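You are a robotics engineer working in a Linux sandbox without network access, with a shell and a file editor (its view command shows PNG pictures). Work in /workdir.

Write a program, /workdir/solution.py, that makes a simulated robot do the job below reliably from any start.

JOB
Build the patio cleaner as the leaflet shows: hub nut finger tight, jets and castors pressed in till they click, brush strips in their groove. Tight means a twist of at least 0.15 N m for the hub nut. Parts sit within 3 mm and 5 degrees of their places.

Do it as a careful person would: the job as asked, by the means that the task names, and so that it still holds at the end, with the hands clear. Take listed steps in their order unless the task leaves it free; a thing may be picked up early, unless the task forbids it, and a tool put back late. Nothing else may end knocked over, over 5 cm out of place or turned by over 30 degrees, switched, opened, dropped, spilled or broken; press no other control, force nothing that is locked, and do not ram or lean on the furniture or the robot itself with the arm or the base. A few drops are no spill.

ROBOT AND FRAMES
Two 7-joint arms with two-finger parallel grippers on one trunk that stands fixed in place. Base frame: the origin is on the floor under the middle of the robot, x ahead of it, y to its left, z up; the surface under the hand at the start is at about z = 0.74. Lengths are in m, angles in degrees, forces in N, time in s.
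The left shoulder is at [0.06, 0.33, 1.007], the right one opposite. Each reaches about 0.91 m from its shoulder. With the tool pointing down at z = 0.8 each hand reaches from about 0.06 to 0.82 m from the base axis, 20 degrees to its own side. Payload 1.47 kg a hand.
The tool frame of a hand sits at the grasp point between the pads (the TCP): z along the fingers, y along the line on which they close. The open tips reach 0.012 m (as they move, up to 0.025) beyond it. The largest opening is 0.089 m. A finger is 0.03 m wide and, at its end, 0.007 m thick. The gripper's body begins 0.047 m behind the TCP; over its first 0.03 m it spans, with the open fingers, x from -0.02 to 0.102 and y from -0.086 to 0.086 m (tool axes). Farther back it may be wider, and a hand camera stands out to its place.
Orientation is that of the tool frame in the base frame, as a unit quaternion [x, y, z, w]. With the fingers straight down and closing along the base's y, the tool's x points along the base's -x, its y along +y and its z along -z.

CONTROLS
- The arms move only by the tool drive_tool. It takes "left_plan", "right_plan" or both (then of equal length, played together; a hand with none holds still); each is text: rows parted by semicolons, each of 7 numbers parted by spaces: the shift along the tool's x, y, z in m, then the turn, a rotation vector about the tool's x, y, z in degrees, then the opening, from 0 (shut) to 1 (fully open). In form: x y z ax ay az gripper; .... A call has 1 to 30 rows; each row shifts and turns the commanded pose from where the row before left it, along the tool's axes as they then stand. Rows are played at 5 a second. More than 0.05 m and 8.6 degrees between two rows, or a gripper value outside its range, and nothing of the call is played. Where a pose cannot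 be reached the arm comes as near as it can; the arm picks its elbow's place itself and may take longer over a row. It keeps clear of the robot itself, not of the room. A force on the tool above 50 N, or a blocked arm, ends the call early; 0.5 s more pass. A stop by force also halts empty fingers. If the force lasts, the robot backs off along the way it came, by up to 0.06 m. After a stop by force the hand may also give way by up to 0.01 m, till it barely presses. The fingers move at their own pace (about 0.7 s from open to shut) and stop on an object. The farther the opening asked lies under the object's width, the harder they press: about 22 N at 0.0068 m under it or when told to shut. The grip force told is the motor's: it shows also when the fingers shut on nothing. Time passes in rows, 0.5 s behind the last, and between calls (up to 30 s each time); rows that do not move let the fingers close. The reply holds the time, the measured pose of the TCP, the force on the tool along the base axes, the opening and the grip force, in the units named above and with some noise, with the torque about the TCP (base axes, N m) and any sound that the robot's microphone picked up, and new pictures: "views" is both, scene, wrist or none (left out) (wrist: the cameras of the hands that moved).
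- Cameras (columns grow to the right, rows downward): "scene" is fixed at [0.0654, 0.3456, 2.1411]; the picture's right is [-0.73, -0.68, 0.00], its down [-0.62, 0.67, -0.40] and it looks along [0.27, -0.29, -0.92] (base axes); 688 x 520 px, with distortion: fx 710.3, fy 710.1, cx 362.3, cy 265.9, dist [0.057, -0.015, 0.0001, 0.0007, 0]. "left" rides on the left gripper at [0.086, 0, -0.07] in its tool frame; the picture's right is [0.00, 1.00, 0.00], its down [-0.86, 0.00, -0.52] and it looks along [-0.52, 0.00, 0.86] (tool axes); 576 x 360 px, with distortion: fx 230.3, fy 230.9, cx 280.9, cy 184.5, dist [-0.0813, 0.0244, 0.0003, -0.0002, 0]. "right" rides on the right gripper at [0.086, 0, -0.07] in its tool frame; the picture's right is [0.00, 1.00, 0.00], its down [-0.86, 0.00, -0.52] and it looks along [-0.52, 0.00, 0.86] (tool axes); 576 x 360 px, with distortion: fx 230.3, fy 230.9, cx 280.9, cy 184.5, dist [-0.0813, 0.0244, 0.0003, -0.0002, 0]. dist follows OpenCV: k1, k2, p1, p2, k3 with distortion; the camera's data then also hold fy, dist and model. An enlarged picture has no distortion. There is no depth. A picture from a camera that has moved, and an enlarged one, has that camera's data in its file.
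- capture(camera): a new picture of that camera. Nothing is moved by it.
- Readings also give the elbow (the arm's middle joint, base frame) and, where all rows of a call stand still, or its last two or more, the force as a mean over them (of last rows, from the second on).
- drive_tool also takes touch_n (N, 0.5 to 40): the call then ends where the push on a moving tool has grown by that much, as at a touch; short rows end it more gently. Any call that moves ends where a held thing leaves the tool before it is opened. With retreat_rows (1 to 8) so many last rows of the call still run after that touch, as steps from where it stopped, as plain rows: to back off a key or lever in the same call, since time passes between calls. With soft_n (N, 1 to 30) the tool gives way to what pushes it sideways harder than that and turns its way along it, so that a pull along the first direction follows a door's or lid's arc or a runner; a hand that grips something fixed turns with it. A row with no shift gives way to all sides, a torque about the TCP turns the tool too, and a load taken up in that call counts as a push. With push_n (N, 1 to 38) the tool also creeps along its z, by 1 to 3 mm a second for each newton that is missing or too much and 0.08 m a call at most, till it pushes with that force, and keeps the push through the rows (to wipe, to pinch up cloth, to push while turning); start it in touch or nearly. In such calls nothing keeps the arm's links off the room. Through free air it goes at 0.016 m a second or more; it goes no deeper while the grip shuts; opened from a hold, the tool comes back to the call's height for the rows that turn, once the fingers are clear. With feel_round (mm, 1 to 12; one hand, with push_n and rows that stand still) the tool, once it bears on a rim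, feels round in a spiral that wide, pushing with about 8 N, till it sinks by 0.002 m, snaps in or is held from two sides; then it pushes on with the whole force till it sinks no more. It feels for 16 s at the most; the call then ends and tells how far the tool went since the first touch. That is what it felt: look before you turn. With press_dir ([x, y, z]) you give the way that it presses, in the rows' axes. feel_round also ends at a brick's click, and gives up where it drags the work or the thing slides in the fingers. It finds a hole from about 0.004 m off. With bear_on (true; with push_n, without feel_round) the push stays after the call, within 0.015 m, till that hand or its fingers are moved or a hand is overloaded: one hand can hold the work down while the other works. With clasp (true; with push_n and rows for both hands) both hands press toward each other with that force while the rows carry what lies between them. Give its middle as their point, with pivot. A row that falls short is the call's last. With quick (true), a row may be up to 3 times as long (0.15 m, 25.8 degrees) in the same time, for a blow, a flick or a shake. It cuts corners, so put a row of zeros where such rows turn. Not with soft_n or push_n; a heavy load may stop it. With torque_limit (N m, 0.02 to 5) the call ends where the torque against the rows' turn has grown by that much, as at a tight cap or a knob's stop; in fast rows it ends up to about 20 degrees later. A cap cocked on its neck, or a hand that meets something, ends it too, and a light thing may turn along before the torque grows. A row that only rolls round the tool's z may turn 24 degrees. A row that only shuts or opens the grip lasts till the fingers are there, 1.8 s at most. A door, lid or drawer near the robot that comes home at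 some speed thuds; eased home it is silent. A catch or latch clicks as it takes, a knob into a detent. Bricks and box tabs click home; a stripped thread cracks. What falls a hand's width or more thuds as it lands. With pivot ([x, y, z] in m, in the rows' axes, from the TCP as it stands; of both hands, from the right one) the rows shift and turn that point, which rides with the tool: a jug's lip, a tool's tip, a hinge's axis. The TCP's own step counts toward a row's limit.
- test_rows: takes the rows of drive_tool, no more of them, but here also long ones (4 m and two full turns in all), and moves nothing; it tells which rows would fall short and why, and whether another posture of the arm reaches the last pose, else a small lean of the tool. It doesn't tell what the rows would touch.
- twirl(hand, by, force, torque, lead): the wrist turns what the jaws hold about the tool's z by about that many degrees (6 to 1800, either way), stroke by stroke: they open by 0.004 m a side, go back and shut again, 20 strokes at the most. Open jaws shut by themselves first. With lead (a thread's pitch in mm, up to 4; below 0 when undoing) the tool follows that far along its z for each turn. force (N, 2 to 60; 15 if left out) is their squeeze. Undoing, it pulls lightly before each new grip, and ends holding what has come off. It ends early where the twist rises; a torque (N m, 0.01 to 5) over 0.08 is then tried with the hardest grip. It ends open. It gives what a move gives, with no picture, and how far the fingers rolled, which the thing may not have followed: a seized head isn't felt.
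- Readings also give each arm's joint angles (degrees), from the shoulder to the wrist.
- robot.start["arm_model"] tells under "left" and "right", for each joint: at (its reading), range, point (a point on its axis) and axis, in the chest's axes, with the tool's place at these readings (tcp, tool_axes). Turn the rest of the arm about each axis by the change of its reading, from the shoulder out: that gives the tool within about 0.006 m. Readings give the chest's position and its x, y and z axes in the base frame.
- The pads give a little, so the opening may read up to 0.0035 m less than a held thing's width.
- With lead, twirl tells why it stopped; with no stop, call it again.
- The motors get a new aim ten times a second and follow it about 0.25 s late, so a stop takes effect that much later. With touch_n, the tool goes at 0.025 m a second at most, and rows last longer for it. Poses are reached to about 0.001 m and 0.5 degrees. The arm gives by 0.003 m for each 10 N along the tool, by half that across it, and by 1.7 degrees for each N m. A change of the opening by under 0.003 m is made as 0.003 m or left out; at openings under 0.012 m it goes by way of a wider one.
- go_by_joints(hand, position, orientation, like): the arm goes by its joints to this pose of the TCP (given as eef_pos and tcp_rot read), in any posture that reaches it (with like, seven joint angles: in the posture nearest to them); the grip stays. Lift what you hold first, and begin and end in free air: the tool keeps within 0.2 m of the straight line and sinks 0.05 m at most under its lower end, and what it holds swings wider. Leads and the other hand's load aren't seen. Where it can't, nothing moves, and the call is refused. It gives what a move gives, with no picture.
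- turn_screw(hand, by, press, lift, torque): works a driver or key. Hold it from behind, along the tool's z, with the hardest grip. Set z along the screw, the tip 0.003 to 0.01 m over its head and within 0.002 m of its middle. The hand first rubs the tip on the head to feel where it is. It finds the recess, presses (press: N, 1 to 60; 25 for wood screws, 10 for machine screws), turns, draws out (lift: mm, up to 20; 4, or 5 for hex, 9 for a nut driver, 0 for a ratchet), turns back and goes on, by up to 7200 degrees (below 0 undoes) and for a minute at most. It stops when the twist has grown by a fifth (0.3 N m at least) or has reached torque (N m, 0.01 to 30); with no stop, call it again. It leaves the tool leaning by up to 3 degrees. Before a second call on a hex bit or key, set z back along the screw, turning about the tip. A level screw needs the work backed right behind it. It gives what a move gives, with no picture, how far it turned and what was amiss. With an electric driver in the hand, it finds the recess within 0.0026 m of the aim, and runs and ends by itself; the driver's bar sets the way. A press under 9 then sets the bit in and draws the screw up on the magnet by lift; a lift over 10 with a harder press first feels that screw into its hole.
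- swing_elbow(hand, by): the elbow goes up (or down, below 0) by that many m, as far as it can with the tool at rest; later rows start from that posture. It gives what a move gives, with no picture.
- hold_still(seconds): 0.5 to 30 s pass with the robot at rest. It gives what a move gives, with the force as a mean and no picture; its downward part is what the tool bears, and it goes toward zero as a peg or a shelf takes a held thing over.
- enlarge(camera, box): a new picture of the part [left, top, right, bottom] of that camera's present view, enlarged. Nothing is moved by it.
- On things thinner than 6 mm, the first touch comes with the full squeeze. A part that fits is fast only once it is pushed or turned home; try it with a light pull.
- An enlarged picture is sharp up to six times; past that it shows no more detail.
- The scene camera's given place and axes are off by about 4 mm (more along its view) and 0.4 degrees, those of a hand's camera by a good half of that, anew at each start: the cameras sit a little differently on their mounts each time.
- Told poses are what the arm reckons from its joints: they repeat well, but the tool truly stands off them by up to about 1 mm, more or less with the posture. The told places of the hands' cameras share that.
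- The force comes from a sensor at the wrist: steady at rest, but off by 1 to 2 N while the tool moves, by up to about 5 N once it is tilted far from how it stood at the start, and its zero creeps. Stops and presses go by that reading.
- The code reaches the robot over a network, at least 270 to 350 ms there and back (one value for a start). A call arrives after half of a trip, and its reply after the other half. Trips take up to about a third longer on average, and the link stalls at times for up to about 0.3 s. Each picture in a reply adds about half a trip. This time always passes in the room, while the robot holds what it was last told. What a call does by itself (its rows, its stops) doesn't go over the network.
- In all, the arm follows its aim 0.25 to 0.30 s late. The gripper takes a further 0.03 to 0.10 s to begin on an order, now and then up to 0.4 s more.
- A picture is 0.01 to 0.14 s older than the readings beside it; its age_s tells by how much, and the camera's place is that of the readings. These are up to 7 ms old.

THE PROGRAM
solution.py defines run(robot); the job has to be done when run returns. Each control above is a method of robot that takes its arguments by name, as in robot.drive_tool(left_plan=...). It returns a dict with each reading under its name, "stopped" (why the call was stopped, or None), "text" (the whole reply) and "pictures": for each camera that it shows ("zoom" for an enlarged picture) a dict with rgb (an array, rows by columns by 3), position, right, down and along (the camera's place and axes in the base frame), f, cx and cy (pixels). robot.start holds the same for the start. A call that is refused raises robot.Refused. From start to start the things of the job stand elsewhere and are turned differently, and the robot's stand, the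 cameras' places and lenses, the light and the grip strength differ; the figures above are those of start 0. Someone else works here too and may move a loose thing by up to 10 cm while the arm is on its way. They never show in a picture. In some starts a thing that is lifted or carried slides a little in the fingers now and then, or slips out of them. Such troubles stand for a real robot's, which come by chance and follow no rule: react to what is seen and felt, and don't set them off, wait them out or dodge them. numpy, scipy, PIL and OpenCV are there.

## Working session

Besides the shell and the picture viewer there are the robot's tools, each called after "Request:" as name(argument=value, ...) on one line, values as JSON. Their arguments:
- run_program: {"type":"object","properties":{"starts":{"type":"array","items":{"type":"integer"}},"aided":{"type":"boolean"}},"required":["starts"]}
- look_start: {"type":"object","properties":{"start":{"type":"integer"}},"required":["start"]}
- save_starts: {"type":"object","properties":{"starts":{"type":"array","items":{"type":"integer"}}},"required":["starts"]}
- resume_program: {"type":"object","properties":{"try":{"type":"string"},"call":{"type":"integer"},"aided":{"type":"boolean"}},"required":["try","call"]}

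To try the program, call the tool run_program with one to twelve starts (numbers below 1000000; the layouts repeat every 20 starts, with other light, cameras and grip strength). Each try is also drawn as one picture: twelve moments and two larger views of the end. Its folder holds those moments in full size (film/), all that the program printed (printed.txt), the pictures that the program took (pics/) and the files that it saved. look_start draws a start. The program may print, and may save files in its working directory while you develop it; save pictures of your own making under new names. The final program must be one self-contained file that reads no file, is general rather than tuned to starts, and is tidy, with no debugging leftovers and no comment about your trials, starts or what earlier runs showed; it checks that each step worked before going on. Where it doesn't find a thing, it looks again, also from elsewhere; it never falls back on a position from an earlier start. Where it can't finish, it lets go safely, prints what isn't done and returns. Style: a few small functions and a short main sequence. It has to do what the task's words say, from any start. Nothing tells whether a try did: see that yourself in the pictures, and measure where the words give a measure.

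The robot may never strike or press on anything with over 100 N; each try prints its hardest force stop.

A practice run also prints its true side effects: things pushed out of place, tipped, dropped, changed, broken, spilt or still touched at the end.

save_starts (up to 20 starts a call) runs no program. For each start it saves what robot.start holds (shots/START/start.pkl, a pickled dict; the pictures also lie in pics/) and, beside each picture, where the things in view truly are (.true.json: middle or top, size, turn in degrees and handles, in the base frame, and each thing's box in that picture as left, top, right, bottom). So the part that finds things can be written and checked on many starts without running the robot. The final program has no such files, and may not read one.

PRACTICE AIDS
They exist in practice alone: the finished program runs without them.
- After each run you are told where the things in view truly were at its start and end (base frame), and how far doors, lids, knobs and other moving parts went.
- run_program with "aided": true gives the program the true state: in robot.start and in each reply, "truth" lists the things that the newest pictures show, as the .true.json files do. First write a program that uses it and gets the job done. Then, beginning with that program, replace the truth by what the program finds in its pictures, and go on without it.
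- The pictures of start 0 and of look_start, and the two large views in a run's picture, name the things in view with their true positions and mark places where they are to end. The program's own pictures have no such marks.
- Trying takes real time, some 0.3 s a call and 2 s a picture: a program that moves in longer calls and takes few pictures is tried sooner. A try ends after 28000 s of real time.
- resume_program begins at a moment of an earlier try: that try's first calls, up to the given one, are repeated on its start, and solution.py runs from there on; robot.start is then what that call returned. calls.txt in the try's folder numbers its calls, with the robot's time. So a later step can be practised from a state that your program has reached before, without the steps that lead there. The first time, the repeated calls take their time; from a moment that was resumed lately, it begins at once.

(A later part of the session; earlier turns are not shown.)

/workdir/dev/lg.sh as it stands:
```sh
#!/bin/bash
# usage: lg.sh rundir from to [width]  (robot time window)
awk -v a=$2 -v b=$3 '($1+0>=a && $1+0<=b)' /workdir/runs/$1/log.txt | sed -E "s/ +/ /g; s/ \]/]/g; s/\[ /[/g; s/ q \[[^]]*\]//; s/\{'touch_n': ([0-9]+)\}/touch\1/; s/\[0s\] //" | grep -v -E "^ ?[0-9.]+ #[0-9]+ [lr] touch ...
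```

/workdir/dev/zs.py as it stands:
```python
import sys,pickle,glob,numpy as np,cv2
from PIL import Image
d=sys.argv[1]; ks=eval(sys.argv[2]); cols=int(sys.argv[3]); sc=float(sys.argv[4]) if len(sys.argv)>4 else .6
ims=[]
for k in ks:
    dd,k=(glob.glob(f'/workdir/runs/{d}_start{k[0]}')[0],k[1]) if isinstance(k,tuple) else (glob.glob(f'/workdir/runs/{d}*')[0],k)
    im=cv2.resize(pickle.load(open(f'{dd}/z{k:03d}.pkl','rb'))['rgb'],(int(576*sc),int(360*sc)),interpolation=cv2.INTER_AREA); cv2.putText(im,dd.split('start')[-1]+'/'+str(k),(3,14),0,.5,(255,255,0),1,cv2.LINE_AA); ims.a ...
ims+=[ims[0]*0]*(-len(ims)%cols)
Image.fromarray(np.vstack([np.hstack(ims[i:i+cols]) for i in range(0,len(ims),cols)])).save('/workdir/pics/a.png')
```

```bash
cd /workdir && dev/lg.sh 035_start68 690 1130 190 | head -150
```

```text
 691.9 #231 r twirl {'by': 720, 'force': 15, 'torque': 0.2, 'lead': 1.5} [494.6 -100.8 826.7] w42.0 F [0.3 -0.1 0.2] ['fingers rolled: 720.0', 'strokes: 6']
 703.6 #232 r twirl {'by': 720, 'force': 15, 'torque': 0.2, 'lead': 1.5} [494.4 -100.9 826.8] w40.8 F [0.1 -0.1 0.5] ['fingers rolled: 2.0', 'strokes: 2', 'stopped: the twist at the wrist ro
 715.8 #233 r twirl {'by': 720, 'force': 15, 'torque': 0.2, 'lead': 1.5} [494.4 -101.3 826.8] w40.8 F [-0.1 0.2 0.3] ['fingers rolled: 2.0', 'strokes: 2', 'stopped: the twist at the wrist ro
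 718.2 screw_down z63 #235 True
 727.8 follow_deck z67 #242 [4s] True deck [494 -101 779] err [-0.2 0.6 0.2] tilt 0/0 yaw 1.0/-89.0
 727.8 look_at_seat z67 #242 [5s] nut [494 -102 804] err [-0.2 0.4 0.] tilt 0/0 yaw 1.0/160.0 q0.73 off [-0. -0.2 0.1] []
 727.8 install z67 #242 [7s] ======== nut True
 741.1 inspect z69 #246 [1s] jet [652 -189 749] err [0.1 0.6 0.] tilt 93/93 yaw 63.6/-26.0 q0.65
 741.1 choose_way z69 #247 [1s] c42.3 r [658 -193 769] lean 10 cam-10 roll 141 w18+10 in hand [5. 0. 19.5] RELAY r [340 -369 779] lean 10 cam-10 roll 8
 759.0 #254 r touch4 [658.9 -192. 771.4] w27.6 F [0.1 0.3 0.2] ['touched']
 761.0 pick z70 #255 FAILED w27.6 fit q0.74 d [0.4 0.1 0. 0. 0.1 -0.2]
 774.0 scan z72 #260 [5s] cas(538,310)1.00 str(459,140)0.60 str(520,140)0.58 str(619,194)0.54 str(398,174)0.52 cas(569,-498)0.51 jet(650,-188)0.49 jet(467,-364)0.47 cas(530,-264)0.44 cas(603
 786.1 inspect z74 #264 [1s] jet [652 -189 749] err [0.1 0.7 -0.1] tilt 93/93 yaw 63.7/-26.0 q0.64
 786.1 choose_way z74 #265 [1s] c52.3 r [658 -192 769] lean 10 cam-10 roll 141 w18+10 in hand [5. -0. 19.5] RELAY r [340 -369 779] lean 10 cam-10 roll 8
 806.9 pick z75 #274 ok w17.6 fit q0.74 d [0.2 -0. -0. 0. 0. -0.1]
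 818.1 #276 r touch3 [341. -368.9 778.6] w17.6 F [0.3 0.1 0.4] ['touched']
 823.1 lay_down z75 #279 [1s] jet [349.6 -368.8 759.] tilt 93 r [345 -369 858] lean 10 cam-10 roll 8
 836.5 inspect z77 #284 [1s] jet [347 -366 759] err [-0.5 -0.3 0.5] tilt 93/93 yaw -89.9/99.0 q0.66
 836.5 choose_way z77 #285 [2s] c28.6 r [342 -366 779] lean 0 cam+0 roll 8 w18+10 in hand [0. -0. 19.5] RELAY r [347 -411 779] lean 0 cam-0 roll -104
 854.0 pick z78 #293 ok w17.6 fit q0.73 d [-0. -0.3 -0. 0. 0. -0.]
 867.5 lay_down z78 #298 [1s] jet [494.9 -546. 749.] tilt 93 r [491 -552 849] lean 0 cam-0 roll 87
 880.8 inspect z80 #304 [1s] jet [493 -547 749] err [0.1 -0.2 -0.1] tilt 93/93 yaw -30.2/156.0 q0.62
 880.8 choose_way z80 #305 [1s] c18.9 r [484 -562 767] lean 60 cam+60 roll 89 w18+10 in hand [-10. 0. 19.5]
 887.2 follow_deck z81 #307 [3s] True deck [494 -101 779] err [0.1 0.7 0.3] tilt 0/0 yaw 1.0/-89.0
 904.0 pick z82 #315 ok w17.6 fit q0.75 d [0.6 -0. -0.1 0. -0. 0.2]
 909.6 measure_held z83 #317 jet [497 -183 823] err [-0.5 0.7 0.3] tilt 0/0 yaw 1.4/120.0 q0.73 slide [0.7 0.2 -0.3 -0.3 0.3 0.4]
 909.6 line_up z83 #317 r [496 -166 819] lean 33 cam-33 roll 69
 913.6 lower_in z83 #319 True off [0. 0. 0.]
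 913.6 measure_held z84 #320 jet [496 -185 803] err [0.2 0.1 0.] tilt 1/1 yaw 1.4/120.0 q0.63 slide [0.2 -0.1 -0.2 0.1 -0.3 -0.1]
 928.5 #327 r {'push_n': 14} [497.1 -185.1 829.3] w0.0 F [-0.1 -0.8 13.5] ['heard: snap']
 929.9 press_home z84 #328 True
 946.4 follow_deck z88 #339 [4s] True deck [494 -101 779] err [-0.2 1. 0.4] tilt 0/0 yaw 1.0/-89.0
 946.4 look_at_seat z88 #339 [5s] jet [496 -184 799] err [-0.6 0.1 0.7] tilt 0/0 yaw 1.4/121.0 q0.68 off [-0.3 0.5 0.3] ['bar 90.8']
 946.4 install z88 #339 [26s] ======== jet True
 960.4 inspect z90 #343 [1s] jet [467 -366 759] err [0.4 -0.2 0.1] tilt 93/93 yaw -18.7/-33.0 q0.69
 960.4 choose_way z90 #343 [1s] NONE
 973.2 #347 r touch6 [470.6 -365.6 790.9] w0.0 F [1. 1.4 2.2] ['touched']
 974.3 shove z90 #348 [1s] jet from [467.9 -364.8 759.2] by [-12.2 -13.3 0.] q1.0
 986.1 inspect z92 #353 [1s] jet [464 -371 759] err [0.5 0. 0.] tilt 93/93 yaw -20.5/-34.0 q0.63
 986.1 choose_way z92 #354 [1s] c29.3 r [458 -387 780] lean 40 cam-40 roll -102 w18+10 in hand [5. 0. 24.]
1002.9 pick z93 #362 ok w17.2 fit q0.75 d [0.1 0.5 -0. 0. -0. 0.8]
1006.4 #363 r {} [472. -244.3 860.2] w0.0 F [0.1 -0.3 -0.3] ['stopped in row 14 (right hand): the held thing left the tool; the commanded pose is now the measured one']
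1006.4 travel z93 #363 SHORT r [492 -40 840] lean 53 cam+53 roll 58 miss [-20.1 -203.9 20.6 -0.5 83.1 -80.4]
1006.4 line_up z93 #363 LOST
1016.8 scan z95 #368 [4s] cas(538,310)1.00 str(459,140)0.60 str(520,140)0.58 str(619,194)0.54 str(398,174)0.52 cas(569,-498)0.51 cas(530,-264)0.47 cas(603,-341)0.38
1083.8 scan z104 #391 [26s] cas(542,310)0.55 str(458,140)0.53 str(520,141)0.50 str(399,174)0.48 cas(604,-361)0.48 cas(529,-267)0.41 str(624,196)0.41 jet(493,-218)0.38 cas(569,-498)0.38
1096.0 inspect z106 #395 [1s] jet [494 -219 759] err [-0.7 1.1 0.3] tilt 93/93 yaw 65.4/67.0 q0.66
1096.0 choose_way z106 #395 [1s] NONE
1100.8 shove z106 #396 [1s] jet from [492.9 -218.2 759.4] by [0. 0. 0.] q0.1
1111.5 scan z108 #401 [4s] cas(542,310)0.55 str(458,140)0.53 str(520,141)0.50 str(399,174)0.48 cas(604,-361)0.48 cas(530,-264)0.47 str(624,196)0.41 cas(569,-498)0.38 jet(492,-218)0.10
1120.6 inspect z110 #405 [1s] jet [494 -219 759] err [-0.7 0.9 0.2] tilt 93/93 yaw 65.4/67.0 q0.71
1120.6 choose_way z110 #405 [1s] NONE
1125.3 shove z110 #406 [1s] jet from [493. -218.5 759.3] by [0. 0. 0.] q0.1
```

```bash
cd /workdir && python3 dev/zs.py 035 "[(68,89),(68,90),(68,105),(68,106)]" 2 1 ; cat dev/p3.py; cat dev/pt.py | head -50; cat src/d_world.py
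```

```text
exec(open('/workdir/dev/pt.py').read().split("if __name__")[0])
def from_insp(f):
    st=load(f); W=world_of(st); p=Part(st['kind'],st['found'])
    if os.path.exists(os.path.dirname(f)+'/leaflet.pkl'): W.leaflet=load(os.path.dirname(f)+'/leaflet.pkl')
    W.loose=[o for o in W.loose if not (o.kind==p.kind and o.overlaps(p))]
    return W,p
ims=[]
for f in sys.argv[1:]:
    W,p=from_insp('/workdir/runs/'+f); room=Room(W); t0=time.time(); w=choose_way((L,H),W,p,0); t1=time.time()
    h=min((L,H),key=lambda h:length(p.place-h.shoulder)); paths,c=shoves(h,W,p); st,_,en=paths[c.argmin()]; d=(en-st)[:3,3]
    print(f,p.kind,'%.0fs'%(t1-t0),w and 'c%.0f %s w%.0f+%.0f %s %s'%(w.cost,ts(w.hand,w.start),w.width,w.opening-w.width,apply(inverse(w.start)@p.pose,GRIPPED[p.kind][0]*UP).round(),'' if w.to_seat else 'RELAY '+ts(w.hand,w.end)),'| shove %.0fs c%.1f az%.0f far%.0f %s'%(time.time()-t1,c.min(),azimuth(d),length(d),ts(h,st)))
    hh=room.heights[0].reshape(1100,1600); x,y=p.place[:2].astype(int); cc=hh[x-90:x+90,y+710:y+890]
    im=cv2.resize(cv2.applyColorMap(np.clip((cc-735)*4,0,255).astype(np.uint8),cv2.COLORMAP_TURBO),None,fx=1.5,fy=1.5)
    def dots(pts,col):
        for q in pts:
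            i,j=int((q[0]-x+90)*1.5),int((q[1]-y+90)*1.5)
            if 0<=i<270 and 0<=j<270: im[i,j]=col
    dots(p.cloud,255)
    if w: sk=gripper_skin(w.opening,w.opening); dots(apply(w.start,sk[sk[:,2]>8]),(0,0,0))
    sk=gripper_skin(0,0)
    if c.min()<np.inf: dots(apply(st,sk[sk[:,2]>8]),(255,0,255)); dots(np.linspace(st[:3,3],en[:3,3],60),(255,0,255))
    ims.append(im[::-1,::-1])
ims+=[ims[0]*0]*(-len(ims)%5)
cv2.imwrite('/workdir/pics/a.png',np.vstack([np.hstack(ims[i:i+5]) for i in range(0,len(ims),5)]))
"""planner test on surveyed worlds"""
exec(open('/workdir/dev/pl.py').read())
from multiprocessing import Pool
L.other,H.other=H,L
class FR:
    Refused=ValueError
Hand.can_reach=lambda s,*g: True
def take_turn(h,w): pass
def world_of(st):
    W=World(st['board']); W.leaflet=st['leaflet']; W.deck=st['deck']
    W.loose=[Part(*p) for p in st['loose']]; W.built=[Part(*p) for p in st['built']]; return W
def ts(h, T): return '%s lean%.0f/%+.0f roll%.0f' % (h.side[0], angle_between(T[:3, 2], -UP), np.degrees(np.arcsin(T[2, 0])), wrap(heading(T) - azimuth(T[:3, 3] - h.shoulder)))
def surveyed(d):
    name=os.path.basename(d); fs=sorted(glob.glob(d+'/tile*.pkl'))[:9]
    cache='/workdir/dev/cache_%s.pkl'%name
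    if not os.path.exists(cache):
        st=load(fs[-1]); W=World(st['deck']); W.leaflet=st['leaflet']
        for f in fs: W.add(find_parts([zp(name,int(f[-7:-4]))],W,list(STANCES)))
        pickle.dump(dict(deck=W.deck,board=W.board,leaflet=W.leaflet,loose=[(p.kind,p.pose,p.quality) for p in W.loose],built=[]),open(cache,'wb'))
    W=world_of(load(cache)); T=[t for f in fs for t in load(d+'/z'+f[-7:])['truth'] or []]
    if os.path.exists(d+'/leaflet.pkl'): W.leaflet=load(d+'/leaflet.pkl')
    dk=[t for t in T if 'deck' in t['name']]
    if dk: W.lay_out(shift(*np.array(dk[0]['centre'][:2])*1000,BOARD)@turn('z',azimuth(W.deck[:3,0])))
    for p in W.loose:
        c=apply(p.pose,MID[p.kind]); m=[t for t in T if p.kind in t['name'] and length(np.array(t['centre'])*1000-c)<15]
        if not m: continue
        t=m[0]; ax=p.pose[:3,2]; want=t['tilt']
        if abs(want-angle_between(ax,UP))>90 and p.kind not in LYING: want=180-want
        p.pose=shift(*np.array(t['centre'])*1000-c)@about(c,rotation(unit(swing(UP,ax))*(want-angle_between(ax,UP))))@p.pose
    return W
def simulate(W,verbose=True):
    out=[]; tmax=0
    for kind in COUNTS:
        for _ in range(COUNTS[kind]):
            s=''
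            for attempt in range(5):
                known=[p for p in W.loose if p.kind==kind]
                if not known: s+='MISSING'; break
                p=known[0]; W.loose.remove(p); t0=time.process_time(); way=choose_way((L,H),W,p,attempt); tmax=max(tmax,time.process_time()-t0)
                if not way:
                    h=min((L,H),key=lambda h:length(p.place-h.shoulder)); paths,c=shoves(h,W,p); st,_,en=paths[c.argmin()]; d=(en-st)[:3,3]
                    s+='SHOVE(%s t%.0f at %s c%.0f az%.0f tip%.0f) '%(p.kind,angle_between(p.pose[:3,2],UP),apply(inverse(W.board),p.place).round(),c.min(),azimuth(d),st[2,3]-fingertips(0))
                    q=Part(p.kind,shift(*d*.9)@p.pose); W.add([Part(p.kind,W.rested(q) if c.min()<np.inf else p.pose)]); continue
                end=Part(p.kind,way.end@inverse(way.start)@p.pose)
                if way.to_seat:
                    s+='%.0f'%way.cost+(' (%s)'%ts(way.hand,way.end) if way.cost>9 else ''); W.built.append(Part(kind,inverse(W.deck)@W.seat_of(end))); break
                s+='RELAY %s c%.0f t%.0f>%.0f w%.0f %s > '%(p.kind[:3],way.cost,angle_between(p.pose[:3,2],UP),angle_between(end.pose[:3,2],UP),way.width,ts(way.hand,way.start))
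                W.snags.append(p.middle); W.add([Part(p.kind,W.rested(end))])
            out.append(kind[:3]+':'+s)
            if not W.built or W.built[-1].kind!=kind: W.built.append(Part(kind,W.free_seats(kind)[0]))

# ---------------------------------------------------------------- the workplace

def block(low, high, pitch):
    """Points on the top and the walls of a box."""
    axes = [np.linspace(a, b, 2 + int((b - a) / pitch)) for a, b in zip(low, high)]
    points = np.array(list(itertools.product(*axes)))
    return points[np.any(points == high, 1) | np.any(points[:, :2] == low[:2], 1)]


LYING, LONG = {'jet': 93, 'castor': 90}, ('bar', 'strip')


def stances(kind):
    """The ways a part can rest on a level surface, each with a well-coloured spot of it over the origin."""
    if kind == 'strip':
        spot, turns = (0, 0, 15), [(yaw, roll) for yaw in range(0, 360, 10) for roll in (0, 90, -90, 180)]
    elif kind == 'bar':
        spot, turns = (83, 0, 15), [(yaw, 0) for yaw in range(0, 360, 3)]
    elif kind in ('jet', 'castor'):
        spot, turns = (0, 0, 8), [(0, 0), (0, 180), *itertools.product(range(0, 360, 24), (LYING[kind], 125))]
    else:
        spot, turns = (0, 0, 5), [(0, 0), *itertools.product(range(0, 360, 45), (35, 90) if kind == 'nut' else (35,))]
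    poses = [turn('z', yaw) @ turn('x', roll) @ shift(*np.negative(spot)) for yaw, roll in turns]
    return [shift(0, 0, -apply(pose, SHAPES[kind].cloud)[:, 2].min()) @ pose for pose in poses]


STANCES = {kind: stances(kind) for kind in ('jet', 'strip', 'castor', 'bar', 'bearing', 'nut', 'sleeve')}
COUNTS = {'bearing': 1, 'sleeve': 1, 'bar': 1, 'nut': 1, 'jet': 2, 'castor': 4, 'strip': 4}
GUESSES = {'bearing': 4, 'sleeve': 2, 'bar': 2, 'nut': 2, 'jet': 5, 'castor': 16, 'strip': 4}
SEATS = {'bearing': [shift(0, 0, 10)], 'sleeve': [shift(0, 0, 20.2)], 'bar': [shift(0, 0, 30.4) @ turn('z', 90)],
         'nut': [shift(0, 0, 47.2)], 'castor': [lug @ shift(0, 0, 42) for lug in LUGS],
         'strip': [turn('z', angle) @ shift(0, 111, 34) for angle in range(0, 360, 90)]}
BASKET = block((74, -620, 0), (400, -404, 85), 4.5)
FIXTURES = np.vstack([block((60, -339, 8), (96, -147, 17), 3), block((-16, -277, 8), (19, -188, 12), 3),
                      BASKET[length(np.maximum(BASKET[:, :2] * (-1, 1) + (94, 424), 0)) < 21]])
LEAFLET = apply(SLOPE, block((0, -210, 1), (297, 210, 2), 4.5))
DECK_BODY = np.vstack([Piece(None, [(6, 91, 95), (30, 103, 119), (41.5, 103, 119)]).skin(3)[0],
                       Piece(None, [(6, 0, 20), (14, 0, 20), (14.1, 0, 6), (58, 0, 5)]).skin(3)[0],
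                       *[apply(lug, block((-17, -12, 26), (11, 12, 41.5), 3)) for lug in LUGS]])


class Part:
    def __init__(self, kind, pose, quality=1.0):
        self.kind, self.shape, self.pose, self.quality = kind, SHAPES[kind], pose, quality

    @property
    def place(self):
        return self.pose[:3, 3]

    @property
    def cloud(self):
        return apply(self.pose, self.shape.cloud)

    @property
    def middle(self):
        return self.cloud.mean(0)

    def gap(self, other):
        return cKDTree(other.cloud).query(self.cloud[::3])[0].min()

    def overlaps(self, other):
        return np.mean(cKDTree(other.cloud).query(self.cloud[::3], distance_upper_bound=5)[0] < 4) > 0.3


class World:
    """What is known about the table: the board, the deck, the leaflet, the loose and the built-in parts.

    Built-in parts have their poses in the deck's frame. Phantoms are sightings that a closer look didn't bear
    out, snags are places from which a part could not be taken straight to its seat. Till the leaflet has been
    seen, the hands keep clear of all the room behind the board.
    """

    def __init__(self, deck):
        self.loose, self.built, self.phantoms, self.snags = [], [], [], []
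        self.vantages = itertools.cycle((0, 70, -70))
        self.leaflet = shift(deck[0, 3] + 160, deck[1, 3], TABLE)
        self.lay_out(deck)

    def lay_out(self, deck):
        """Places the board and its racks round the deck as it was found; the hands stay between the table's ends."""
        self.board = self.deck = deck
        cells = np.moveaxis(np.mgrid[:1100, -800:800, :1], 0, -1)[:, :, 0]
        self.floor = np.where(np.abs(cells[..., 1] - deck[1, 3]) < 760, self.ground(cells), 2000).astype(np.float32)

    def ground(self, points):
        x, y, _ = np.moveaxis(apply(inverse(self.board), points), -1, 0)
        in_deck = length(np.asarray(points)[..., :2] - self.deck[:2, 3]) < 95
        return np.where(in_deck, BOARD + 6, np.where((np.abs(x + 20) < 155) & (np.abs(y) < 360), BOARD, TABLE))

    def rested(self, part):
        """The pose nearest to a part's own in which it lies level on the ground."""
        axis, middle = part.pose[:3, 2], part.middle
        tilt = min((0, LYING.get(part.kind, 90), 180), key=lambda tilt: abs(tilt - angle_between(axis, UP)))
        level = rotation(unit(swing(UP, axis)) * (tilt - angle_between(axis, UP)))
        pose = about(middle, level) @ part.pose
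        return raised(pose, self.ground(middle) - apply(pose, part.shape.cloud)[:, 2].min())

    def is_open(self, points):
        """Whether points are over the table and not behind the leaflet or in the bin."""
        x, y, _ = apply(inverse(self.board), points).T
        behind, beside, _ = apply(inverse(self.leaflet), points).T
        return (x > -215) & (np.abs(y) < 560) & ((x < 80) | (y > -404)) & ((behind < 0) | (np.abs(beside) > 210))

    def deck_shape(self):
        """The deck with the castors that cover its lugs by now."""
        castors = [part for part in self.built if part.kind == 'castor']
        covers = [Piece(None, piece.rows, part.pose) for part in castors for piece in part.shape.pieces[:2]]
        return Shape(3, *DECK.pieces, *covers)

    def fixed_points(self):
        return np.vstack([apply(self.board, FIXTURES), apply(self.leaflet, LEAFLET), apply(self.deck, DECK_BODY),
                          *[apply(self.deck, part.cloud) for part in self.built]])

    def obstacles(self):
        return np.vstack([self.fixed_points(), *[part.cloud for part in self.loose]])

    def lacks(self, kind):
        return COUNTS[kind] - sum(part.kind == kind for part in self.built)

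    def is_due(self, kind):
        return kind == next(filter(self.lacks, COUNTS))

    def crowding(self, part):
        """The loose part that lies closest to this one, if it leaves little room for a finger."""
        close = [other for other in self.loose if other is not part and part.gap(other) < 18]
        return min(close, key=part.gap, default=None)

    def bar_poses(self):
        """The pose of the bar in the base frame, once it is built in."""
        return [self.deck @ part.pose for part in self.built if part.kind == 'bar']

    def swing_from(self, part):
        """How far to turn the built-in bar to get it away from a part in the deck; None if there is no need."""
        for bar in self.bar_poses():
            place = apply(inverse(bar), part.middle)
            angle = azimuth(place) % 180 - 90
            if length(place) < 100 and abs(angle) > 25:
                return np.clip(angle, -70, 70)

    def turn_bar(self, angle):
        for part in self.built:
            if part.kind in ('bar', 'jet'):
                part.pose = turn('z', angle) @ part.pose

    def free_seats(self, kind):
        """The poses, in the deck's frame, that still lack a part of this kind."""
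        seats = SEATS.get(kind) or [bar.pose @ socket for bar in self.built if bar.kind == 'bar' for socket in SOCKETS]
        taken = [part.place for part in self.built if part.kind == kind]
        return [seat for seat in seats if all(length(place - seat[:3, 3]) > 60 for place in taken)]

    def seat_of(self, part):
        """The pose, in the base frame, of the free seat that is nearest to a part."""
        return min(self.deck @ self.free_seats(part.kind), key=lambda seat: length(seat[:3, 3] - part.place))

    @staticmethod
    def doubt(parts):
        """Lets these parts give way to any that are seen from now on."""
        for part in parts:
            part.quality = min(part.quality, 0.38)

    def add(self, parts):
        """Notes loose parts; of those that claim the same room, or are too many, the clearest stay."""
        known, self.loose = self.loose, []
        parts = [part for part in parts
                 if not any(other.kind == part.kind and other.overlaps(part) for other in self.phantoms)]
        for part in sorted(known + parts, key=lambda part: -part.quality):
            if (sum(other.kind == part.kind for other in self.loose) < self.lacks(part.kind)
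                    and not any(part.overlaps(other) or other.overlaps(part) for other in self.loose)):
                self.loose.append(part)


def spin_fit(pictures, shape, guess, yaws):
    """Fits a level thing that may have been turned by about one of these angles."""
    doubt = (2, 2, 1, 0.1, 0.1, 2)
    pose, _ = best_of(fit(pictures, shape, guess @ turn('z', yaw), doubt, reaches=(2, 1)) for yaw in yaws)
    return fit(pictures, shape, pose, doubt)


def find_deck(picture, yaw=0):
    """The deck, which shows as a plain disc on the teal board, and how clear it is."""
    places = np.moveaxis(np.mgrid[250:800:4, -320:320:4, BOARD + 25:BOARD + 26], 0, -1)[:, :, 0]
    radius = np.hypot(*np.mgrid[-160:161:4, -160:161:4])
    beside, within = (radius > 125) & (radius < 160), radius < 105
    teal = picture.read(picture.log[..., 1] - picture.log[..., 0], places)
    x, y, _ = places.reshape(-1, 3)[cv2.filter2D(teal, -1, beside / beside.sum() - within / within.sum()).argmax()]
    guess, _ = fit([picture], DECK, shift(x, y, BOARD), (8, 8, 3, 0.1, 0.1, 1), span=12)
    pose, clear = spin_fit([picture], DECK, guess @ turn('z', yaw), range(-42, 45, 3))
    return shift(*pose[:2, 3], BOARD) @ turn('z', azimuth(pose[:3, 0])), clear


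def find_leaflet(picture, deck):
    """The middle of the leaflet's foot, found from the two dark drawings in its lowest row, and how clear it is."""
    disc, halo = (np.vstack([face(0, 1, 0).circle(r, 0, 7)[0] for r in radii]) for radii in ((15, 29), (42,)))
    marks = [apply(SLOPE, np.vstack([mark + (48, side, 0) for side in (100, -102)])) for mark in (disc, halo)]
    feet = np.mgrid[140:320:3, -140:140:4, 0:1].reshape(3, -1).T + (*deck[:2, 3], TABLE)
    guesses = []
    for yaw in range(-18, 19, 2):
        inner, outer = (feet[:, None] + apply(turn('z', yaw), mark) for mark in marks)
        dark = [picture.read(picture.colours['dark'], points).mean(1) for points in (inner, outer)]
        contrast = (dark[0] - dark[1]) * picture.shows(outer).all(1)
        guesses.append((shift(*feet[contrast.argmax()]) @ turn('z', yaw), contrast.max()))
    (guess, _), doubt = best_of(guesses), (8, 8, 0.05, 0.02, 0.02, 2)
    return best_of(fit([picture], LEAFLET_PRINT, guess @ turn('z', yaw), doubt, 12, (3, 2, 1.5, 1))
                   for yaw in (-3, -1.5, 0, 1.5, 3))


def calibrate(pictures, deck):
    """The camera's true place on the hand, the deck's pose and the colour of its floor, from several views."""
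    poses = [fit([picture], DECK, deck, (6, 1), span=9)[0] for picture in pictures]
    marks, floor = DECK.cloud[::len(DECK.cloud) // 12], DECK.pieces[0].skin(10)[0][None]
    doubt = np.array([3, 3, 3, 0.4, 0.4, 0.4, 50, 50, 0.3, 0.05, 0.05, 20])

    def misses(x):
        pixels = [picture.project(apply(deck @ nudge(x[6:]), marks), picture.tool @ MOUNT @ nudge(x[:6]))
                  - picture.project(apply(pose, marks)) for picture, pose in zip(pictures, poses)]
        return np.r_[np.ravel(pixels) / 2, x / doubt]

    solved = least_squares(misses, np.zeros(12))
    greys = [picture.read(picture.log, apply(pose, floor))[0] for picture, pose in zip(pictures, poses)]
    return MOUNT @ nudge(solved.x[:6]), np.median(greys, (0, 1)), deck @ nudge(solved.x[6:])


def likely_places(picture, world, kind):
    """Places on the table, a few mm apart, that have the main colour of a kind, and how common it is round each."""
    pitch, colour = round(4 * picture.density), picture.colours[SHAPES[kind].paints[0][0]]
    nearby, common = (cv2.blur(colour, (size * pitch,) * 2)[::pitch, ::pitch] for size in (3, 13))
    places = picture.onto(pitch * np.argwhere(nearby > 0.1)[:, ::-1], BOARD + 10)
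    places[:, 2] = world.ground(places)
    return places[world.is_open(places)], common[nearby > 0.1][world.is_open(places)]


def along_arc(angle):
    """The motion of a strip along its own curve."""
    return about((0, -111, 0), turn('z', angle))


LOOKALIKES = {'strip': [along_arc(angle) for angle in range(-9, 10, 3)],
              'nut': [np.eye(4), shift(0, 0, 12.9) @ turn('x', 180)]}


def refine(pictures, world, kind, guess):
    """The part that fits best near a guess; it lies level on the ground unless the pictures speak against that.

    An upturned nut shows all the edges of an upright one and more, so a near tie goes to it.
    """
    shape, motions = SHAPES[kind], LOOKALIKES.get(kind, [np.eye(4)])
    results = [judge(pictures, shape, guess @ motion, (2, 3), reaches=(2, 1)) for motion in motions]
    guess, _ = best_of((pose, quality * (1 - 0.06 * pose[2, 2])) for pose, quality in results)
    free = Part(kind, *judge(pictures, shape, guess, (2, 6), span=3))
    level = Part(kind, *judge(pictures, shape, world.rested(free), (2, 2, 0.3, 0.2, 0.2, 6), span=3))
    return level if level.quality > 0.92 * free.quality else free


def find_parts(pictures, world, kinds):
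    """The loose parts of these kinds that all the pictures show."""
    found = []
    for picture in pictures:
        picture.blot(world.fixed_points(), ('brass', 'shiny', 'white', 'grey'))
        for part in world.built:
            picture.blot(apply(world.deck, part.cloud), picture.colours)
    for kind in kinds:
        shape, poses, (places, common) = SHAPES[kind], STANCES[kind], likely_places(pictures[0], world, kind)
        steps, stride = np.c_[places, 0 * places], 1 + len(shape.paints[0][1]) // 100
        if not len(places):
            continue
        match = np.array([np.divide(*np.sum([colour_match(p, shape, pose, steps, stride) for p in pictures], 0))
                          for pose in poses]) - common
        for _ in range(8):
            if match.max() < 0.22:
                break
            near = length(places - places[match.max(0).argmax()]) < 14
            local = match * near
            guesses = [shift(*places[local[i].argmax()]) @ poses[i] for i in np.argsort(-local.max(1))[:GUESSES[kind]]
                       if local[i].max() > 0.7 * local.max()]
            if kind == 'strip' or len(pictures) > 1:
                guesses = [settle(pictures, shape, guess, (4, 6)) for guess in guesses]
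            pose, _ = best_of(judge(pictures, shape, guess, (3, 8), reaches=(2, 1.5, 0.8)) for guess in guesses)
            part = refine(pictures, world, kind, pose)
            if part.quality > 0.25:
                found.append(part)
            if part.quality > 0.35:
                for picture in pictures:
                    picture.blot(part.cloud, picture.colours)
                near |= length(places[:, None, :2] - part.cloud[::9, :2]).min(1) < 14
            match[:, near] = 0
    return found
```

View /workdir/pics/a.png

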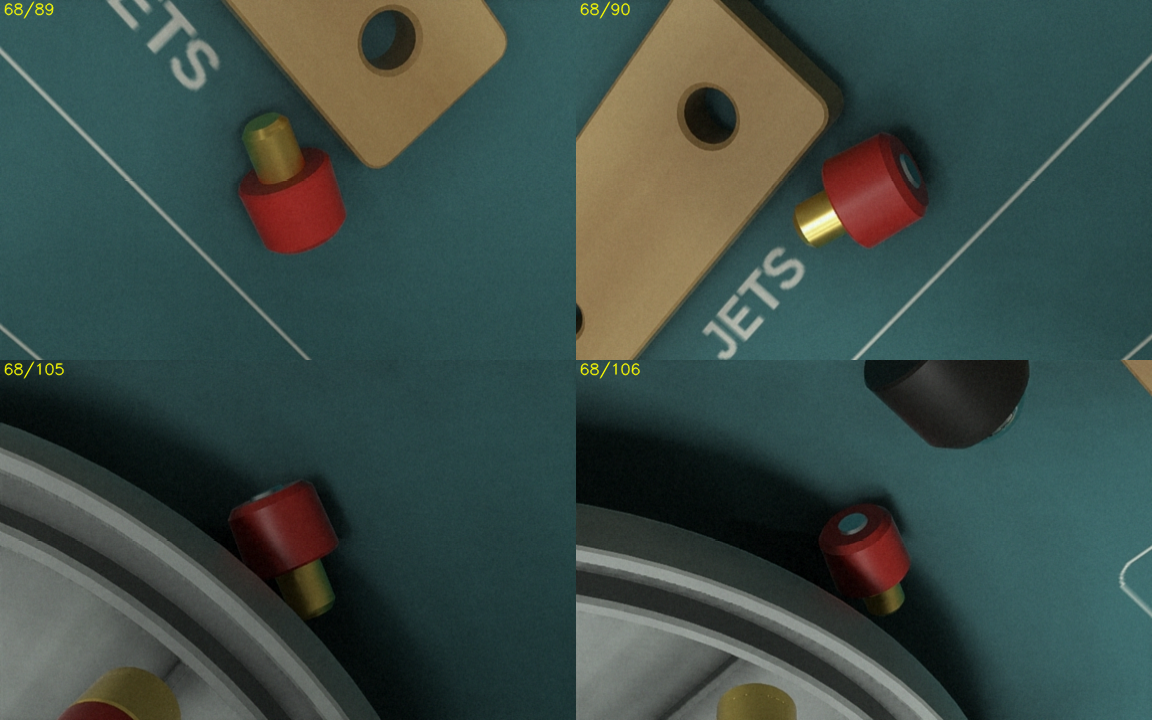

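```bash
cd /workdir && dev/lg.sh 035_start69 1455 1850 200 | head -90
```

```text
1460.4 follow_deck z136 #576 [6s] True deck [493 101 778] err [-1. -0.1 -0.9] tilt 0/0 yaw -4.3/-94.0
1460.4 look_at_seat z136 #576 [7s] castor [582 -2 797] err [-0.2 0.7 -1.8] tilt 0/0 yaw -49.3/28.0 q0.61 off [0.2 -0.1 0.1] []
1460.4 install z136 #576 [12s] ======== castor True
1477.4 inspect z138 #580 [2s] castor [374 -215 762] err [0.3 0.2 -1.8] tilt 90/90 yaw 7.5/7.0 q0.58
1477.4 choose_way z138 #581 [3s] c14.6 r [376 -228 780] lean 40 cam-40 roll -100 w26+10 in hand [5. 0. 19.4]
1496.1 pick z139 #589 ok w25.9 fit q0.65 d [-0. -0.2 0.5 0.4 0.1 -0.1]
1516.1 measure_held z140 #595 castor [403 203 828] err [-0.9 0.3 0.2] tilt 0/1 yaw -139.1/-70.0 q0.77 slide [0.1 0. -0.5 -0.1 -0.3 -0.1]
1516.1 follow_deck z141 #596 False deck [493 101 778] err [-1. -0.1 -0.9] tilt 0/0 yaw -4.3/-94.0
1521.6 follow_deck z142 #598 [4s] True deck [493 101 778] err [-0.9 -0.2 -0.8] tilt 0/0 yaw -4.3/-94.0
1529.4 measure_held z143 #600 castor [405 204 825] err [-0.8 0.3 0.2] tilt 1/0 yaw -139.6/-71.0 q0.77 slide [-0.1 0. 0.1 0. -0. 0.]
1529.4 follow_deck z144 #601 False deck [493 101 778] err [-0.9 -0.2 -0.8] tilt 0/0 yaw -4.3/-94.0
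1529.4 line_up z144 #601 [5s] r [416 190 814] lean 50 cam+50 roll 75
1534.9 #603 r touch6 [416.6 190.8 819.4] w25.9 F [-0.4 -0.1 -0.5] ['touched']
1537.6 #604 r {'push_n': 8} [416.9 191.1 819.] w25.9 F [-0.8 -2. 7.1] []
1554.7 #605 r {'push_n': 8, 'feel_round': 3} [416. 194.4 818.5] w25.9 F [-4.5 0.7 7.7] ['the right tool went since the first touch: [-0.0011, 0.0031, -0.0005]']
1554.7 lower_in z144 #605 False off [-0. 4. 4.1]
1563.6 measure_held z145 #612 castor [409 199 822] err [-0.7 -0.3 0.2] tilt 0/4 yaw -139.8/-71.0 q0.79 slide [-0.2 0.1 -0.5 -0.1 1.3 -0.1]
1563.6 follow_deck z146 #613 False deck [493 101 778] err [-0.9 5.8 -8.8] tilt 0/4 yaw -4.3/-96.0
1568.9 follow_deck z147 #615 [2s] False deck [493 101 778] err [-25.9 46.8 -0.8] tilt 0/0 yaw -4.3/-87.0
1574.1 follow_deck z148 #617 [2s] False deck [493 101 778] err [-25.9 46.8 -0.8] tilt 0/0 yaw -4.3/-87.0
1579.7 follow_deck z149 #619 [2s] False deck [493 101 778] err [-25.9 46.8 -0.8] tilt 0/0 yaw -4.3/-87.0
1586.4 measure_held z150 #621 castor [403 205 829] err [-1.1 0.6 2.] tilt 20/22 yaw -139.6/-67.0 q0.64 slide [3. -0. 0.8 0.1 19.9 0.2]
1586.4 follow_deck z151 #622 False deck [493 101 778] err [-25.9 46.8 -0.8] tilt 0/0 yaw -4.3/-87.0
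1596.1 measure_held z152 #625 castor [404 204 824] err [-0.3 0.4 -0.6] tilt 3/2 yaw 101.1/175.0 q0.71 slide [-1.3 -0.1 1.9 0.3 3. 0.3]
1596.1 follow_deck z153 #626 False deck [493 101 778] err [-25.9 46.8 -0.8] tilt 0/0 yaw -4.3/-87.0
1596.1 line_up z153 #626 [10s] r [394 202 821] lean 26 cam+26 roll -47
1601.7 lower_in z153 #628 True off [0. 0. 0.]
1601.7 measure_held z154 #629 castor [404 204 801] err [0.4 -0.1 -0.8] tilt 0/1 yaw 100.6/175.0 q0.71 slide [-0.1 0. 0. -0. -0.1 -0.]
1616.0 #636 r {'push_n': 14} [402.7 200.7 816.5] w0.0 F [-1.2 -1.4 13.6] []
1617.2 press_home z154 #637 False
1634.6 follow_deck z158 #648 [3s] False deck [493 101 778] err [-25.9 46.8 -0.8] tilt 0/0 yaw -4.3/-87.0
1642.0 follow_deck z159 #650 [2s] False deck [493 101 778] err [-25.9 46.8 -0.8] tilt 0/0 yaw -4.3/-87.0
1647.5 follow_deck z160 #652 [2s] False deck [493 101 778] err [-25.9 46.8 -0.8] tilt 0/0 yaw -4.3/-87.0
1653.3 follow_deck z161 #654 [2s] False deck [493 101 778] err [-25.9 46.8 -0.8] tilt 0/0 yaw -4.3/-87.0
1668.0 follow_deck z165 #660 [4s] False deck [493 101 778] err [-25.9 46.8 -0.8] tilt 0/0 yaw -4.3/-87.0
1675.3 follow_deck z166 #662 [2s] False deck [493 101 778] err [-25.9 46.8 -0.8] tilt 0/0 yaw -4.3/-87.0
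1680.6 follow_deck z167 #664 [2s] False deck [493 101 778] err [-25.9 46.8 -0.8] tilt 0/0 yaw -4.3/-87.0
1686.5 follow_deck z168 #666 [2s] False deck [493 101 778] err [-25.9 46.8 -0.8] tilt 0/0 yaw -4.3/-87.0
1700.9 follow_deck z172 #672 [3s] False deck [493 101 778] err [-25.9 46.8 -0.8] tilt 0/0 yaw -4.3/-87.0
1708.2 follow_deck z173 #674 [2s] False deck [493 101 778] err [-25.9 46.8 -0.8] tilt 0/0 yaw -4.3/-87.0
1713.4 follow_deck z174 #676 [2s] False deck [493 101 778] err [-25.9 46.8 -0.8] tilt 0/0 yaw -4.3/-87.0
1719.1 follow_deck z175 #678 [2s] False deck [493 101 778] err [-25.9 46.8 -0.8] tilt 0/0 yaw -4.3/-87.0
1719.1 look_at_seat z175 #678 [39s] castor [404 203 799] err [-0. 0.1 26.6] tilt 0/0 yaw 130.7/-175.0 q0.09 off [-0.4 -0.7 1.4] []
1734.8 scan z177 #682 [8s] str(613,408)0.66 str(460,339)0.62 str(494,372)0.58 str(396,340)0.47 cas(621,167)0.39
1759.5 inspect z179 #692 [1s] NONE for castor [621. 167. 777.] q0.39
1770.0 scan z181 #696 [7s] str(613,408)0.66 str(460,339)0.62 str(494,372)0.58 str(396,340)0.47 cas(608,153)0.40
1783.3 inspect z183 #700 [2s] NONE for castor [609. 153. 765.] q0.40
1794.9 scan z185 #704 [8s] str(613,408)0.66 str(460,339)0.62 str(494,372)0.58 str(396,340)0.47
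1808.6 #707 l touch3 [490.2 50.8 835.9] w22.4 F [-1.6 -0.2 0.] ['touched']
1815.6 follow_deck z186 #711 [2s] False deck [493 101 778] err [-25.9 46.8 -0.8] tilt 0/0 yaw -4.3/-87.0
1820.8 follow_deck z187 #713 [2s] False deck [493 101 778] err [-25.9 46.8 -0.8] tilt 0/0 yaw -4.3/-87.0
1826.3 follow_deck z188 #715 [2s] False deck [493 101 778] err [-25.9 46.8 -0.8] tilt 0/0 yaw -4.3/-87.0
1826.3 swing_bar z188 #715 [8s] SWUNG 60 bar [516 54 789] err [-3. -0.3 0.7] tilt 1/0 yaw 95.2/-85.0
```

```bash
cd /workdir && dev/lg.sh 035_start64 1395 1490 200 | head -40; cat src/e_hand.py
```

```text
1398.9 pick z126 #539 ok w25.2 fit q0.64 d [-0.2 0.1 -0.2 0. -0.2 -0.7]
1407.6 #541 l touch3 [423.7 -208.1 780.1] w25.2 F [0.2 0.2 -0.1] ['touched']
1413.3 lay_down z126 #544 [1s] castor [414.4 -223.9 762.6] tilt 90 l [422 -211 860] lean 9 cam-9 roll -64
1436.8 inspect z128 #554 [1s] castor [418 -218 763] err [0.4 0.3 -0.3] tilt 90/90 yaw 150.2/-30.0 q0.61
1436.8 choose_way z128 #555 [4s] c15.7 r [426 -204 782] lean 30 cam-30 roll 41 w26+10 in hand [0. 0. 21.9]
1454.9 pick z129 #563 ok w25.5 fit q0.66 d [0.2 -0.6 0.1 -0.3 0.2 -0.2]
1460.9 measure_held z130 #565 castor [598 18 827] err [-0. -0.1 -0.7] tilt 1/0 yaw 51.4/152.0 q0.67 slide [-0.3 -0.2 -0.1 -0.1 -0.7 -0.3]
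1460.9 follow_deck z131 #566 False deck [492 102 779] err [-0.3 -0.6 -0.] tilt 0/0 yaw 6.4/-174.0
1467.9 follow_deck z132 #568 [3s] True deck [493 103 779] err [0.5 0.1 -0.5] tilt 0/0 yaw 6.5/-174.0
1484.5 measure_held z133 #573 castor [600 16 827] err [-0. 0.5 -0.3] tilt 0/1 yaw 171.1/-88.0 q0.68 slide [-0.1 -0.2 0. 0.2 0.1 0.5]
1484.5 follow_deck z134 #574 True deck [492 104 778] err [-0.2 1. -0.9] tilt 0/0 yaw 6.5/-174.0
1484.5 line_up z134 #574 [5s] r [596 1 817] lean 61 cam+61 roll 49


# ---------------------------------------------------------------- the hands

UPPER_ARM, FOREARM, WRIST_OFFSET, TOOL_LENGTH, FULL_OPENING = 297.7, 351.2, 76, 246.8, 89


def downward(yaw):
    """The tool pointing down, with its camera toward this azimuth."""
    return turn('z', yaw) @ turn('x', 180)


def lean(pose):
    return swing(-UP, pose[:3, 2])


def heading(pose):
    """The yaw that a tool would have if it were set upright by the shortest way."""
    return np.degrees(np.arctan2(pose[..., 1, 0] + pose[..., 0, 1], pose[..., 0, 0] - pose[..., 1, 1]))


def fingertips(width):
    """How far the fingers reach beyond the TCP at an opening."""
    return np.sqrt(55 ** 2 - (width / 2 - 9) ** 2) - 30


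def corner_angle(a, b, opposite):
    return np.arccos((a * a + b * b - opposite * opposite) / (2 * a * b))


class Hand:
    """One arm with its gripper and camera.

    The aim is the pose that it was last told to take. A held part has its pose in the tool's frame.
    """

    def __init__(self, robot, side):
        self.robot, self.side, self.sign = robot, side, 1 if side == 'left' else -1
        self.shoulder = np.array([60, 330 * self.sign, 1007])
        self.rest = shift(230, 530 * self.sign, 1030) @ downward(45 * self.sign)
        self.lens, self.mount, self.grey = robot.start['pictures'][side], MOUNT, None
        self.held, self.clicked, self.setbacks = None, False, []
        self.note(robot.start)
        self.aim, self.opening = self.pose, self.width

    def note(self, reply):
        self.reply, self.width = reply, 1000 * reply[self.side + '_grip_width']
        self.angles = np.array(reply[self.side + '_joint angles'])
        self.clicked |= 'heard: snap' in reply['text'] or 'heard: click' in reply['text']
        self.pose = frame(Rotation.from_quat(reply[self.side + '_tcp_rot']).as_matrix(),
                          1000 * np.array(reply[self.side + '_eef_pos']))
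        if self.width < 2:
            self.held = None

    def send(self, control, **arguments):
        """Uses a control of the robot and notes the reply; tells whether the call ran to its end."""
        try:
            self.note(getattr(self.robot, control)(**arguments))
        except self.robot.Refused:
            return False
        return not self.reply['stopped'] and 'out of reach' not in self.reply['text']

    def posture(self, poses):
        """The joint angles that reach poses with the elbow upright, and the wrist's place from the shoulder."""
        axis = poses[..., :3, 2]
        flange = poses[..., :3, 3] - self.shoulder - TOOL_LENGTH * axis
        hinge = unit(np.cross(flange, axis))
        for _ in range(5):
            wrist = flange + WRIST_OFFSET * np.cross(hinge, axis)
            span = np.clip(length(wrist), 60, UPPER_ARM + FOREARM - 1)
            bearing, polar = np.radians(azimuth(wrist)), np.arccos(unit(wrist)[..., 2])
            upper = polar - corner_angle(UPPER_ARM, span, FOREARM) - 0.177
            lower = polar + corner_angle(FOREARM, span, UPPER_ARM) + 0.223
            forearm = np.stack([np.sin(lower) * np.cos(bearing), np.sin(lower) * np.sin(bearing), np.cos(lower)], -1)
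            hinge = unit(np.cross(forearm, axis))
        twist, bend, roll = (np.arctan2((np.cross(a, b) * pivot).sum(-1), (a * b).sum(-1)) for a, b, pivot in (
            (np.cross(UP, forearm), hinge, forearm), (forearm, axis, hinge), (hinge, -poses[..., :3, 1], axis)))
        angles = np.stack([bearing, upper, 0 * upper, lower - upper, twist, bend, roll], -1)
        return np.degrees(angles) * np.resize([-self.sign, 1], 7), wrist

    def effort(self, poses):
        """How awkward poses are for the arm; infinite where they are out of its safe reach."""
        angles, wrist = self.posture(poses)
        twist, bend, roll = np.abs(np.moveaxis(angles, -1, 0)[4:])
        slant = angle_between(poses[..., :3, 2], -UP)
        reach, ahead = length(wrist), wrist[..., 0]
        from_other_arm = np.hypot(ahead - 40, np.maximum(self.sign * wrist[..., 1] + 630, 0))
        margins = np.array([(638 - reach) / 40, (reach - 150) / 40, (ahead - 80) / 50, (from_other_arm - 240) / 40,
                            (120 - twist) / 50, (bend - 12) / 10, (155 - roll) / 30, (73 - slant) / 5])
        effort = (slant / 25) ** 2 + slant / 30 + (roll / 90) ** 2 + 4 * (np.maximum(1 - margins, 0) ** 2).sum(0)
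        for pose in self.setbacks:
            effort += 8 * np.all(np.abs(poses - pose)[..., :2, :] < (0.3, 0.3, 0.3, 12), (-2, -1))
        return np.where(margins.min(0) > 0, effort, np.inf)

    def winding(self, pose, angles):
        """A pose's heading, counted on past half a turn where these joint angles have wound the wrist so far."""
        bearing = azimuth(pose[:3, 3] - TOOL_LENGTH * pose[:3, 2] - self.shoulder)
        rough = bearing + self.sign * (angles[4] * np.cos(np.radians(angles[5])) + angles[6])
        return rough + wrap(heading(pose) - rough)

    def route(self, goals, stride=45, angle=8.3):
        """Poses in small steps from the aim through the goals, by ways that the wrist has room for."""
        poses, yaw = [self.aim], self.winding(self.aim, self.angles)
        for goal in goals:
            start, roll = poses[-1], wrap(heading(goal) - yaw)
            if abs(roll) > 20:
                roll = self.winding(goal, self.posture(goal)[0]) - yaw
            a, b, path = lean(start), lean(goal), goal[:3, 3] - start[:3, 3]
            midway = (a + b) / 2 * (a @ b > 0)
            tilt = 2 * max(length(a - midway), length(b - midway))
            for share in np.linspace(0, 1, 2 + int(max(length(path) / stride, (tilt + abs(roll)) / angle)))[1:]:
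                leaning = midway + abs(2 * share - 1) * ((a if share < 0.5 else b) - midway)
                poses.append(nudge(np.r_[start[:3, 3] + share * path, leaning]) @ downward(yaw + share * roll))
            yaw += roll
        return poses[1:]

    def plan(self, poses):
        steps = [difference(np.eye(4), inverse(a) @ b) for a, b in zip([self.aim, *poses], poses)]
        rows = [(*step[:3] / 1000, *step[3:], self.opening / FULL_OPENING) for step in steps]
        return {self.side + '_plan': '; '.join(' '.join(f'{value:.5f}' for value in row) for row in rows)}

    def can_reach(self, *goals):
        try:
            return 'fall short' not in self.robot.test_rows(**self.plan(self.route(goals, 600, 45)))['text']
        except self.robot.Refused:
            return False

    def drive(self, poses, **options):
        """Goes through the poses; tells whether it got to the last."""
        for first in range(0, len(poses), 30):
            if not self.send('drive_tool', **self.plan(poses[first:first + 30]), **options):
                self.aim = self.pose
                return False
            self.aim = poses[first:first + 30][-1]
        return True

    def move(self, *goals, stride=45, **options):
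        return self.drive(self.route(goals, stride), **options)

    def catch_up(self):
        """Waits till the arm has caught up with its aim."""
        for _ in range(4):
            if length(difference(self.aim, self.pose)) < 2 or not self.drive([self.aim] * 2):
                break

    def call(self, control, **arguments):
        finished = self.send(control, hand=self.side, **arguments)
        self.aim = self.pose
        return finished

    def unwind(self, pose):
        """Goes by the joints to a pose high over the table, in the upright posture; tells whether it could."""
        return self.call('go_by_joints', position=list(pose[:3, 3] / 1000), like=list(self.posture(pose)[0]),
                         orientation=list(Rotation.from_matrix(pose[:3, :3]).as_quat()))

    def untangle(self):
        """Rises into free air and takes the upright posture there."""
        self.move(raised(self.aim, max(0, 930 - self.aim[2, 3])))
        outward = (self.aim[:3, 3] - self.shoulder) * (1, 1, 0)
        pose = shift(*self.shoulder + 400 * unit(outward)) @ downward(azimuth(outward))
        if not self.unwind(pose):
            self.move(pose)
            self.unwind(pose)

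    def grip(self, opening):
        if self.opening != min(opening, FULL_OPENING):
            self.opening = min(opening, FULL_OPENING)
            self.drive([self.aim])

    def is_parked(self):
        return length(self.aim[:3, 3] - self.rest[:3, 3]) < 20

    def holds(self, width):
        return self.opening == 0 and abs(self.width - width) < 3.5

    def push(self, force, seconds, **options):
        """Presses down; a hard push is aimed a little inward, because the arm gives outward under it."""
        way = unit(-UP - 0.2 * (force > 10) * unit((self.aim[:3, 3] - self.shoulder) * (1, 1, 0)))
        self.drive([self.aim] * round(5 * seconds), push_n=force, press_dir=list(way @ self.aim[:3, :3]), **options)
        self.aim = self.pose

    def picture(self, points):
        """An enlarged picture of the room that these points span."""
        local = apply(inverse(self.aim @ self.mount), points)
        lens, size = self.lens, np.array(self.lens['rgb'].shape[1::-1])
        matrix = np.array([[lens['f'], 0, lens['cx']], [0, lens['fy'], lens['cy']], [0, 0, 1]])
        rays = np.c_[np.clip(local[:, :2] / np.maximum(local[:, 2:], 1), -1.4, 1.4), np.ones(len(local))]
        pixels = cv2.projectPoints(rays, np.zeros(3), np.zeros(3), matrix, np.array(lens['dist']))[0][:, 0]
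        half = size / 2 * np.clip(np.max(np.ptp(pixels, axis=0) / size), 1 / 5, 1)
        middle = np.clip((pixels.min(0) + pixels.max(0)) / 2, half, size - half)
        reply = self.robot.enlarge(camera=self.side, box=[round(v) for v in np.r_[middle - half, middle + half]])
        picture = Picture(reply['pictures']['zoom'], self.mount, self.grey)
        self.aim = picture.tool
        return picture
```

```bash
cd /workdir && python3 dev/zs.py 035 "[(69,141),(69,142),(69,144),(69,146),(69,147),(69,149)]" 3 0.8; grep -n "" runs/035_start69/calls.txt | sed -n 596,620p | cut -c1-220; tail -5 runs/035_start69/printed.txt | cut -c1-600
```

```text
596:596 1517.1 s enlarge
597:597 1521.6 s drive_tool
598:598 1521.9 s enlarge
599:599 1529.4 s drive_tool
600:600 1529.7 s enlarge
601:601 1530.5 s enlarge
602:602 1532.3 s drive_tool
603:603 1534.9 s drive_tool
604:604 1537.6 s drive_tool
605:605 1554.7 s drive_tool
606:606 1556.4 s drive_tool
607:607 1558.3 s drive_tool
608:608 1559.7 s drive_tool
609:609 1561.0 s drive_tool
610:610 1562.3 s drive_tool
611:611 1563.6 s drive_tool
612:612 1563.9 s enlarge
613:613 1564.6 s enlarge
614:614 1568.9 s drive_tool
615:615 1569.3 s enlarge
616:616 1574.1 s drive_tool
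617:617 1574.5 s enlarge
618:618 1579.7 s drive_tool
619:619 1580.1 s enlarge
620:620 1586.4 s drive_tool
```

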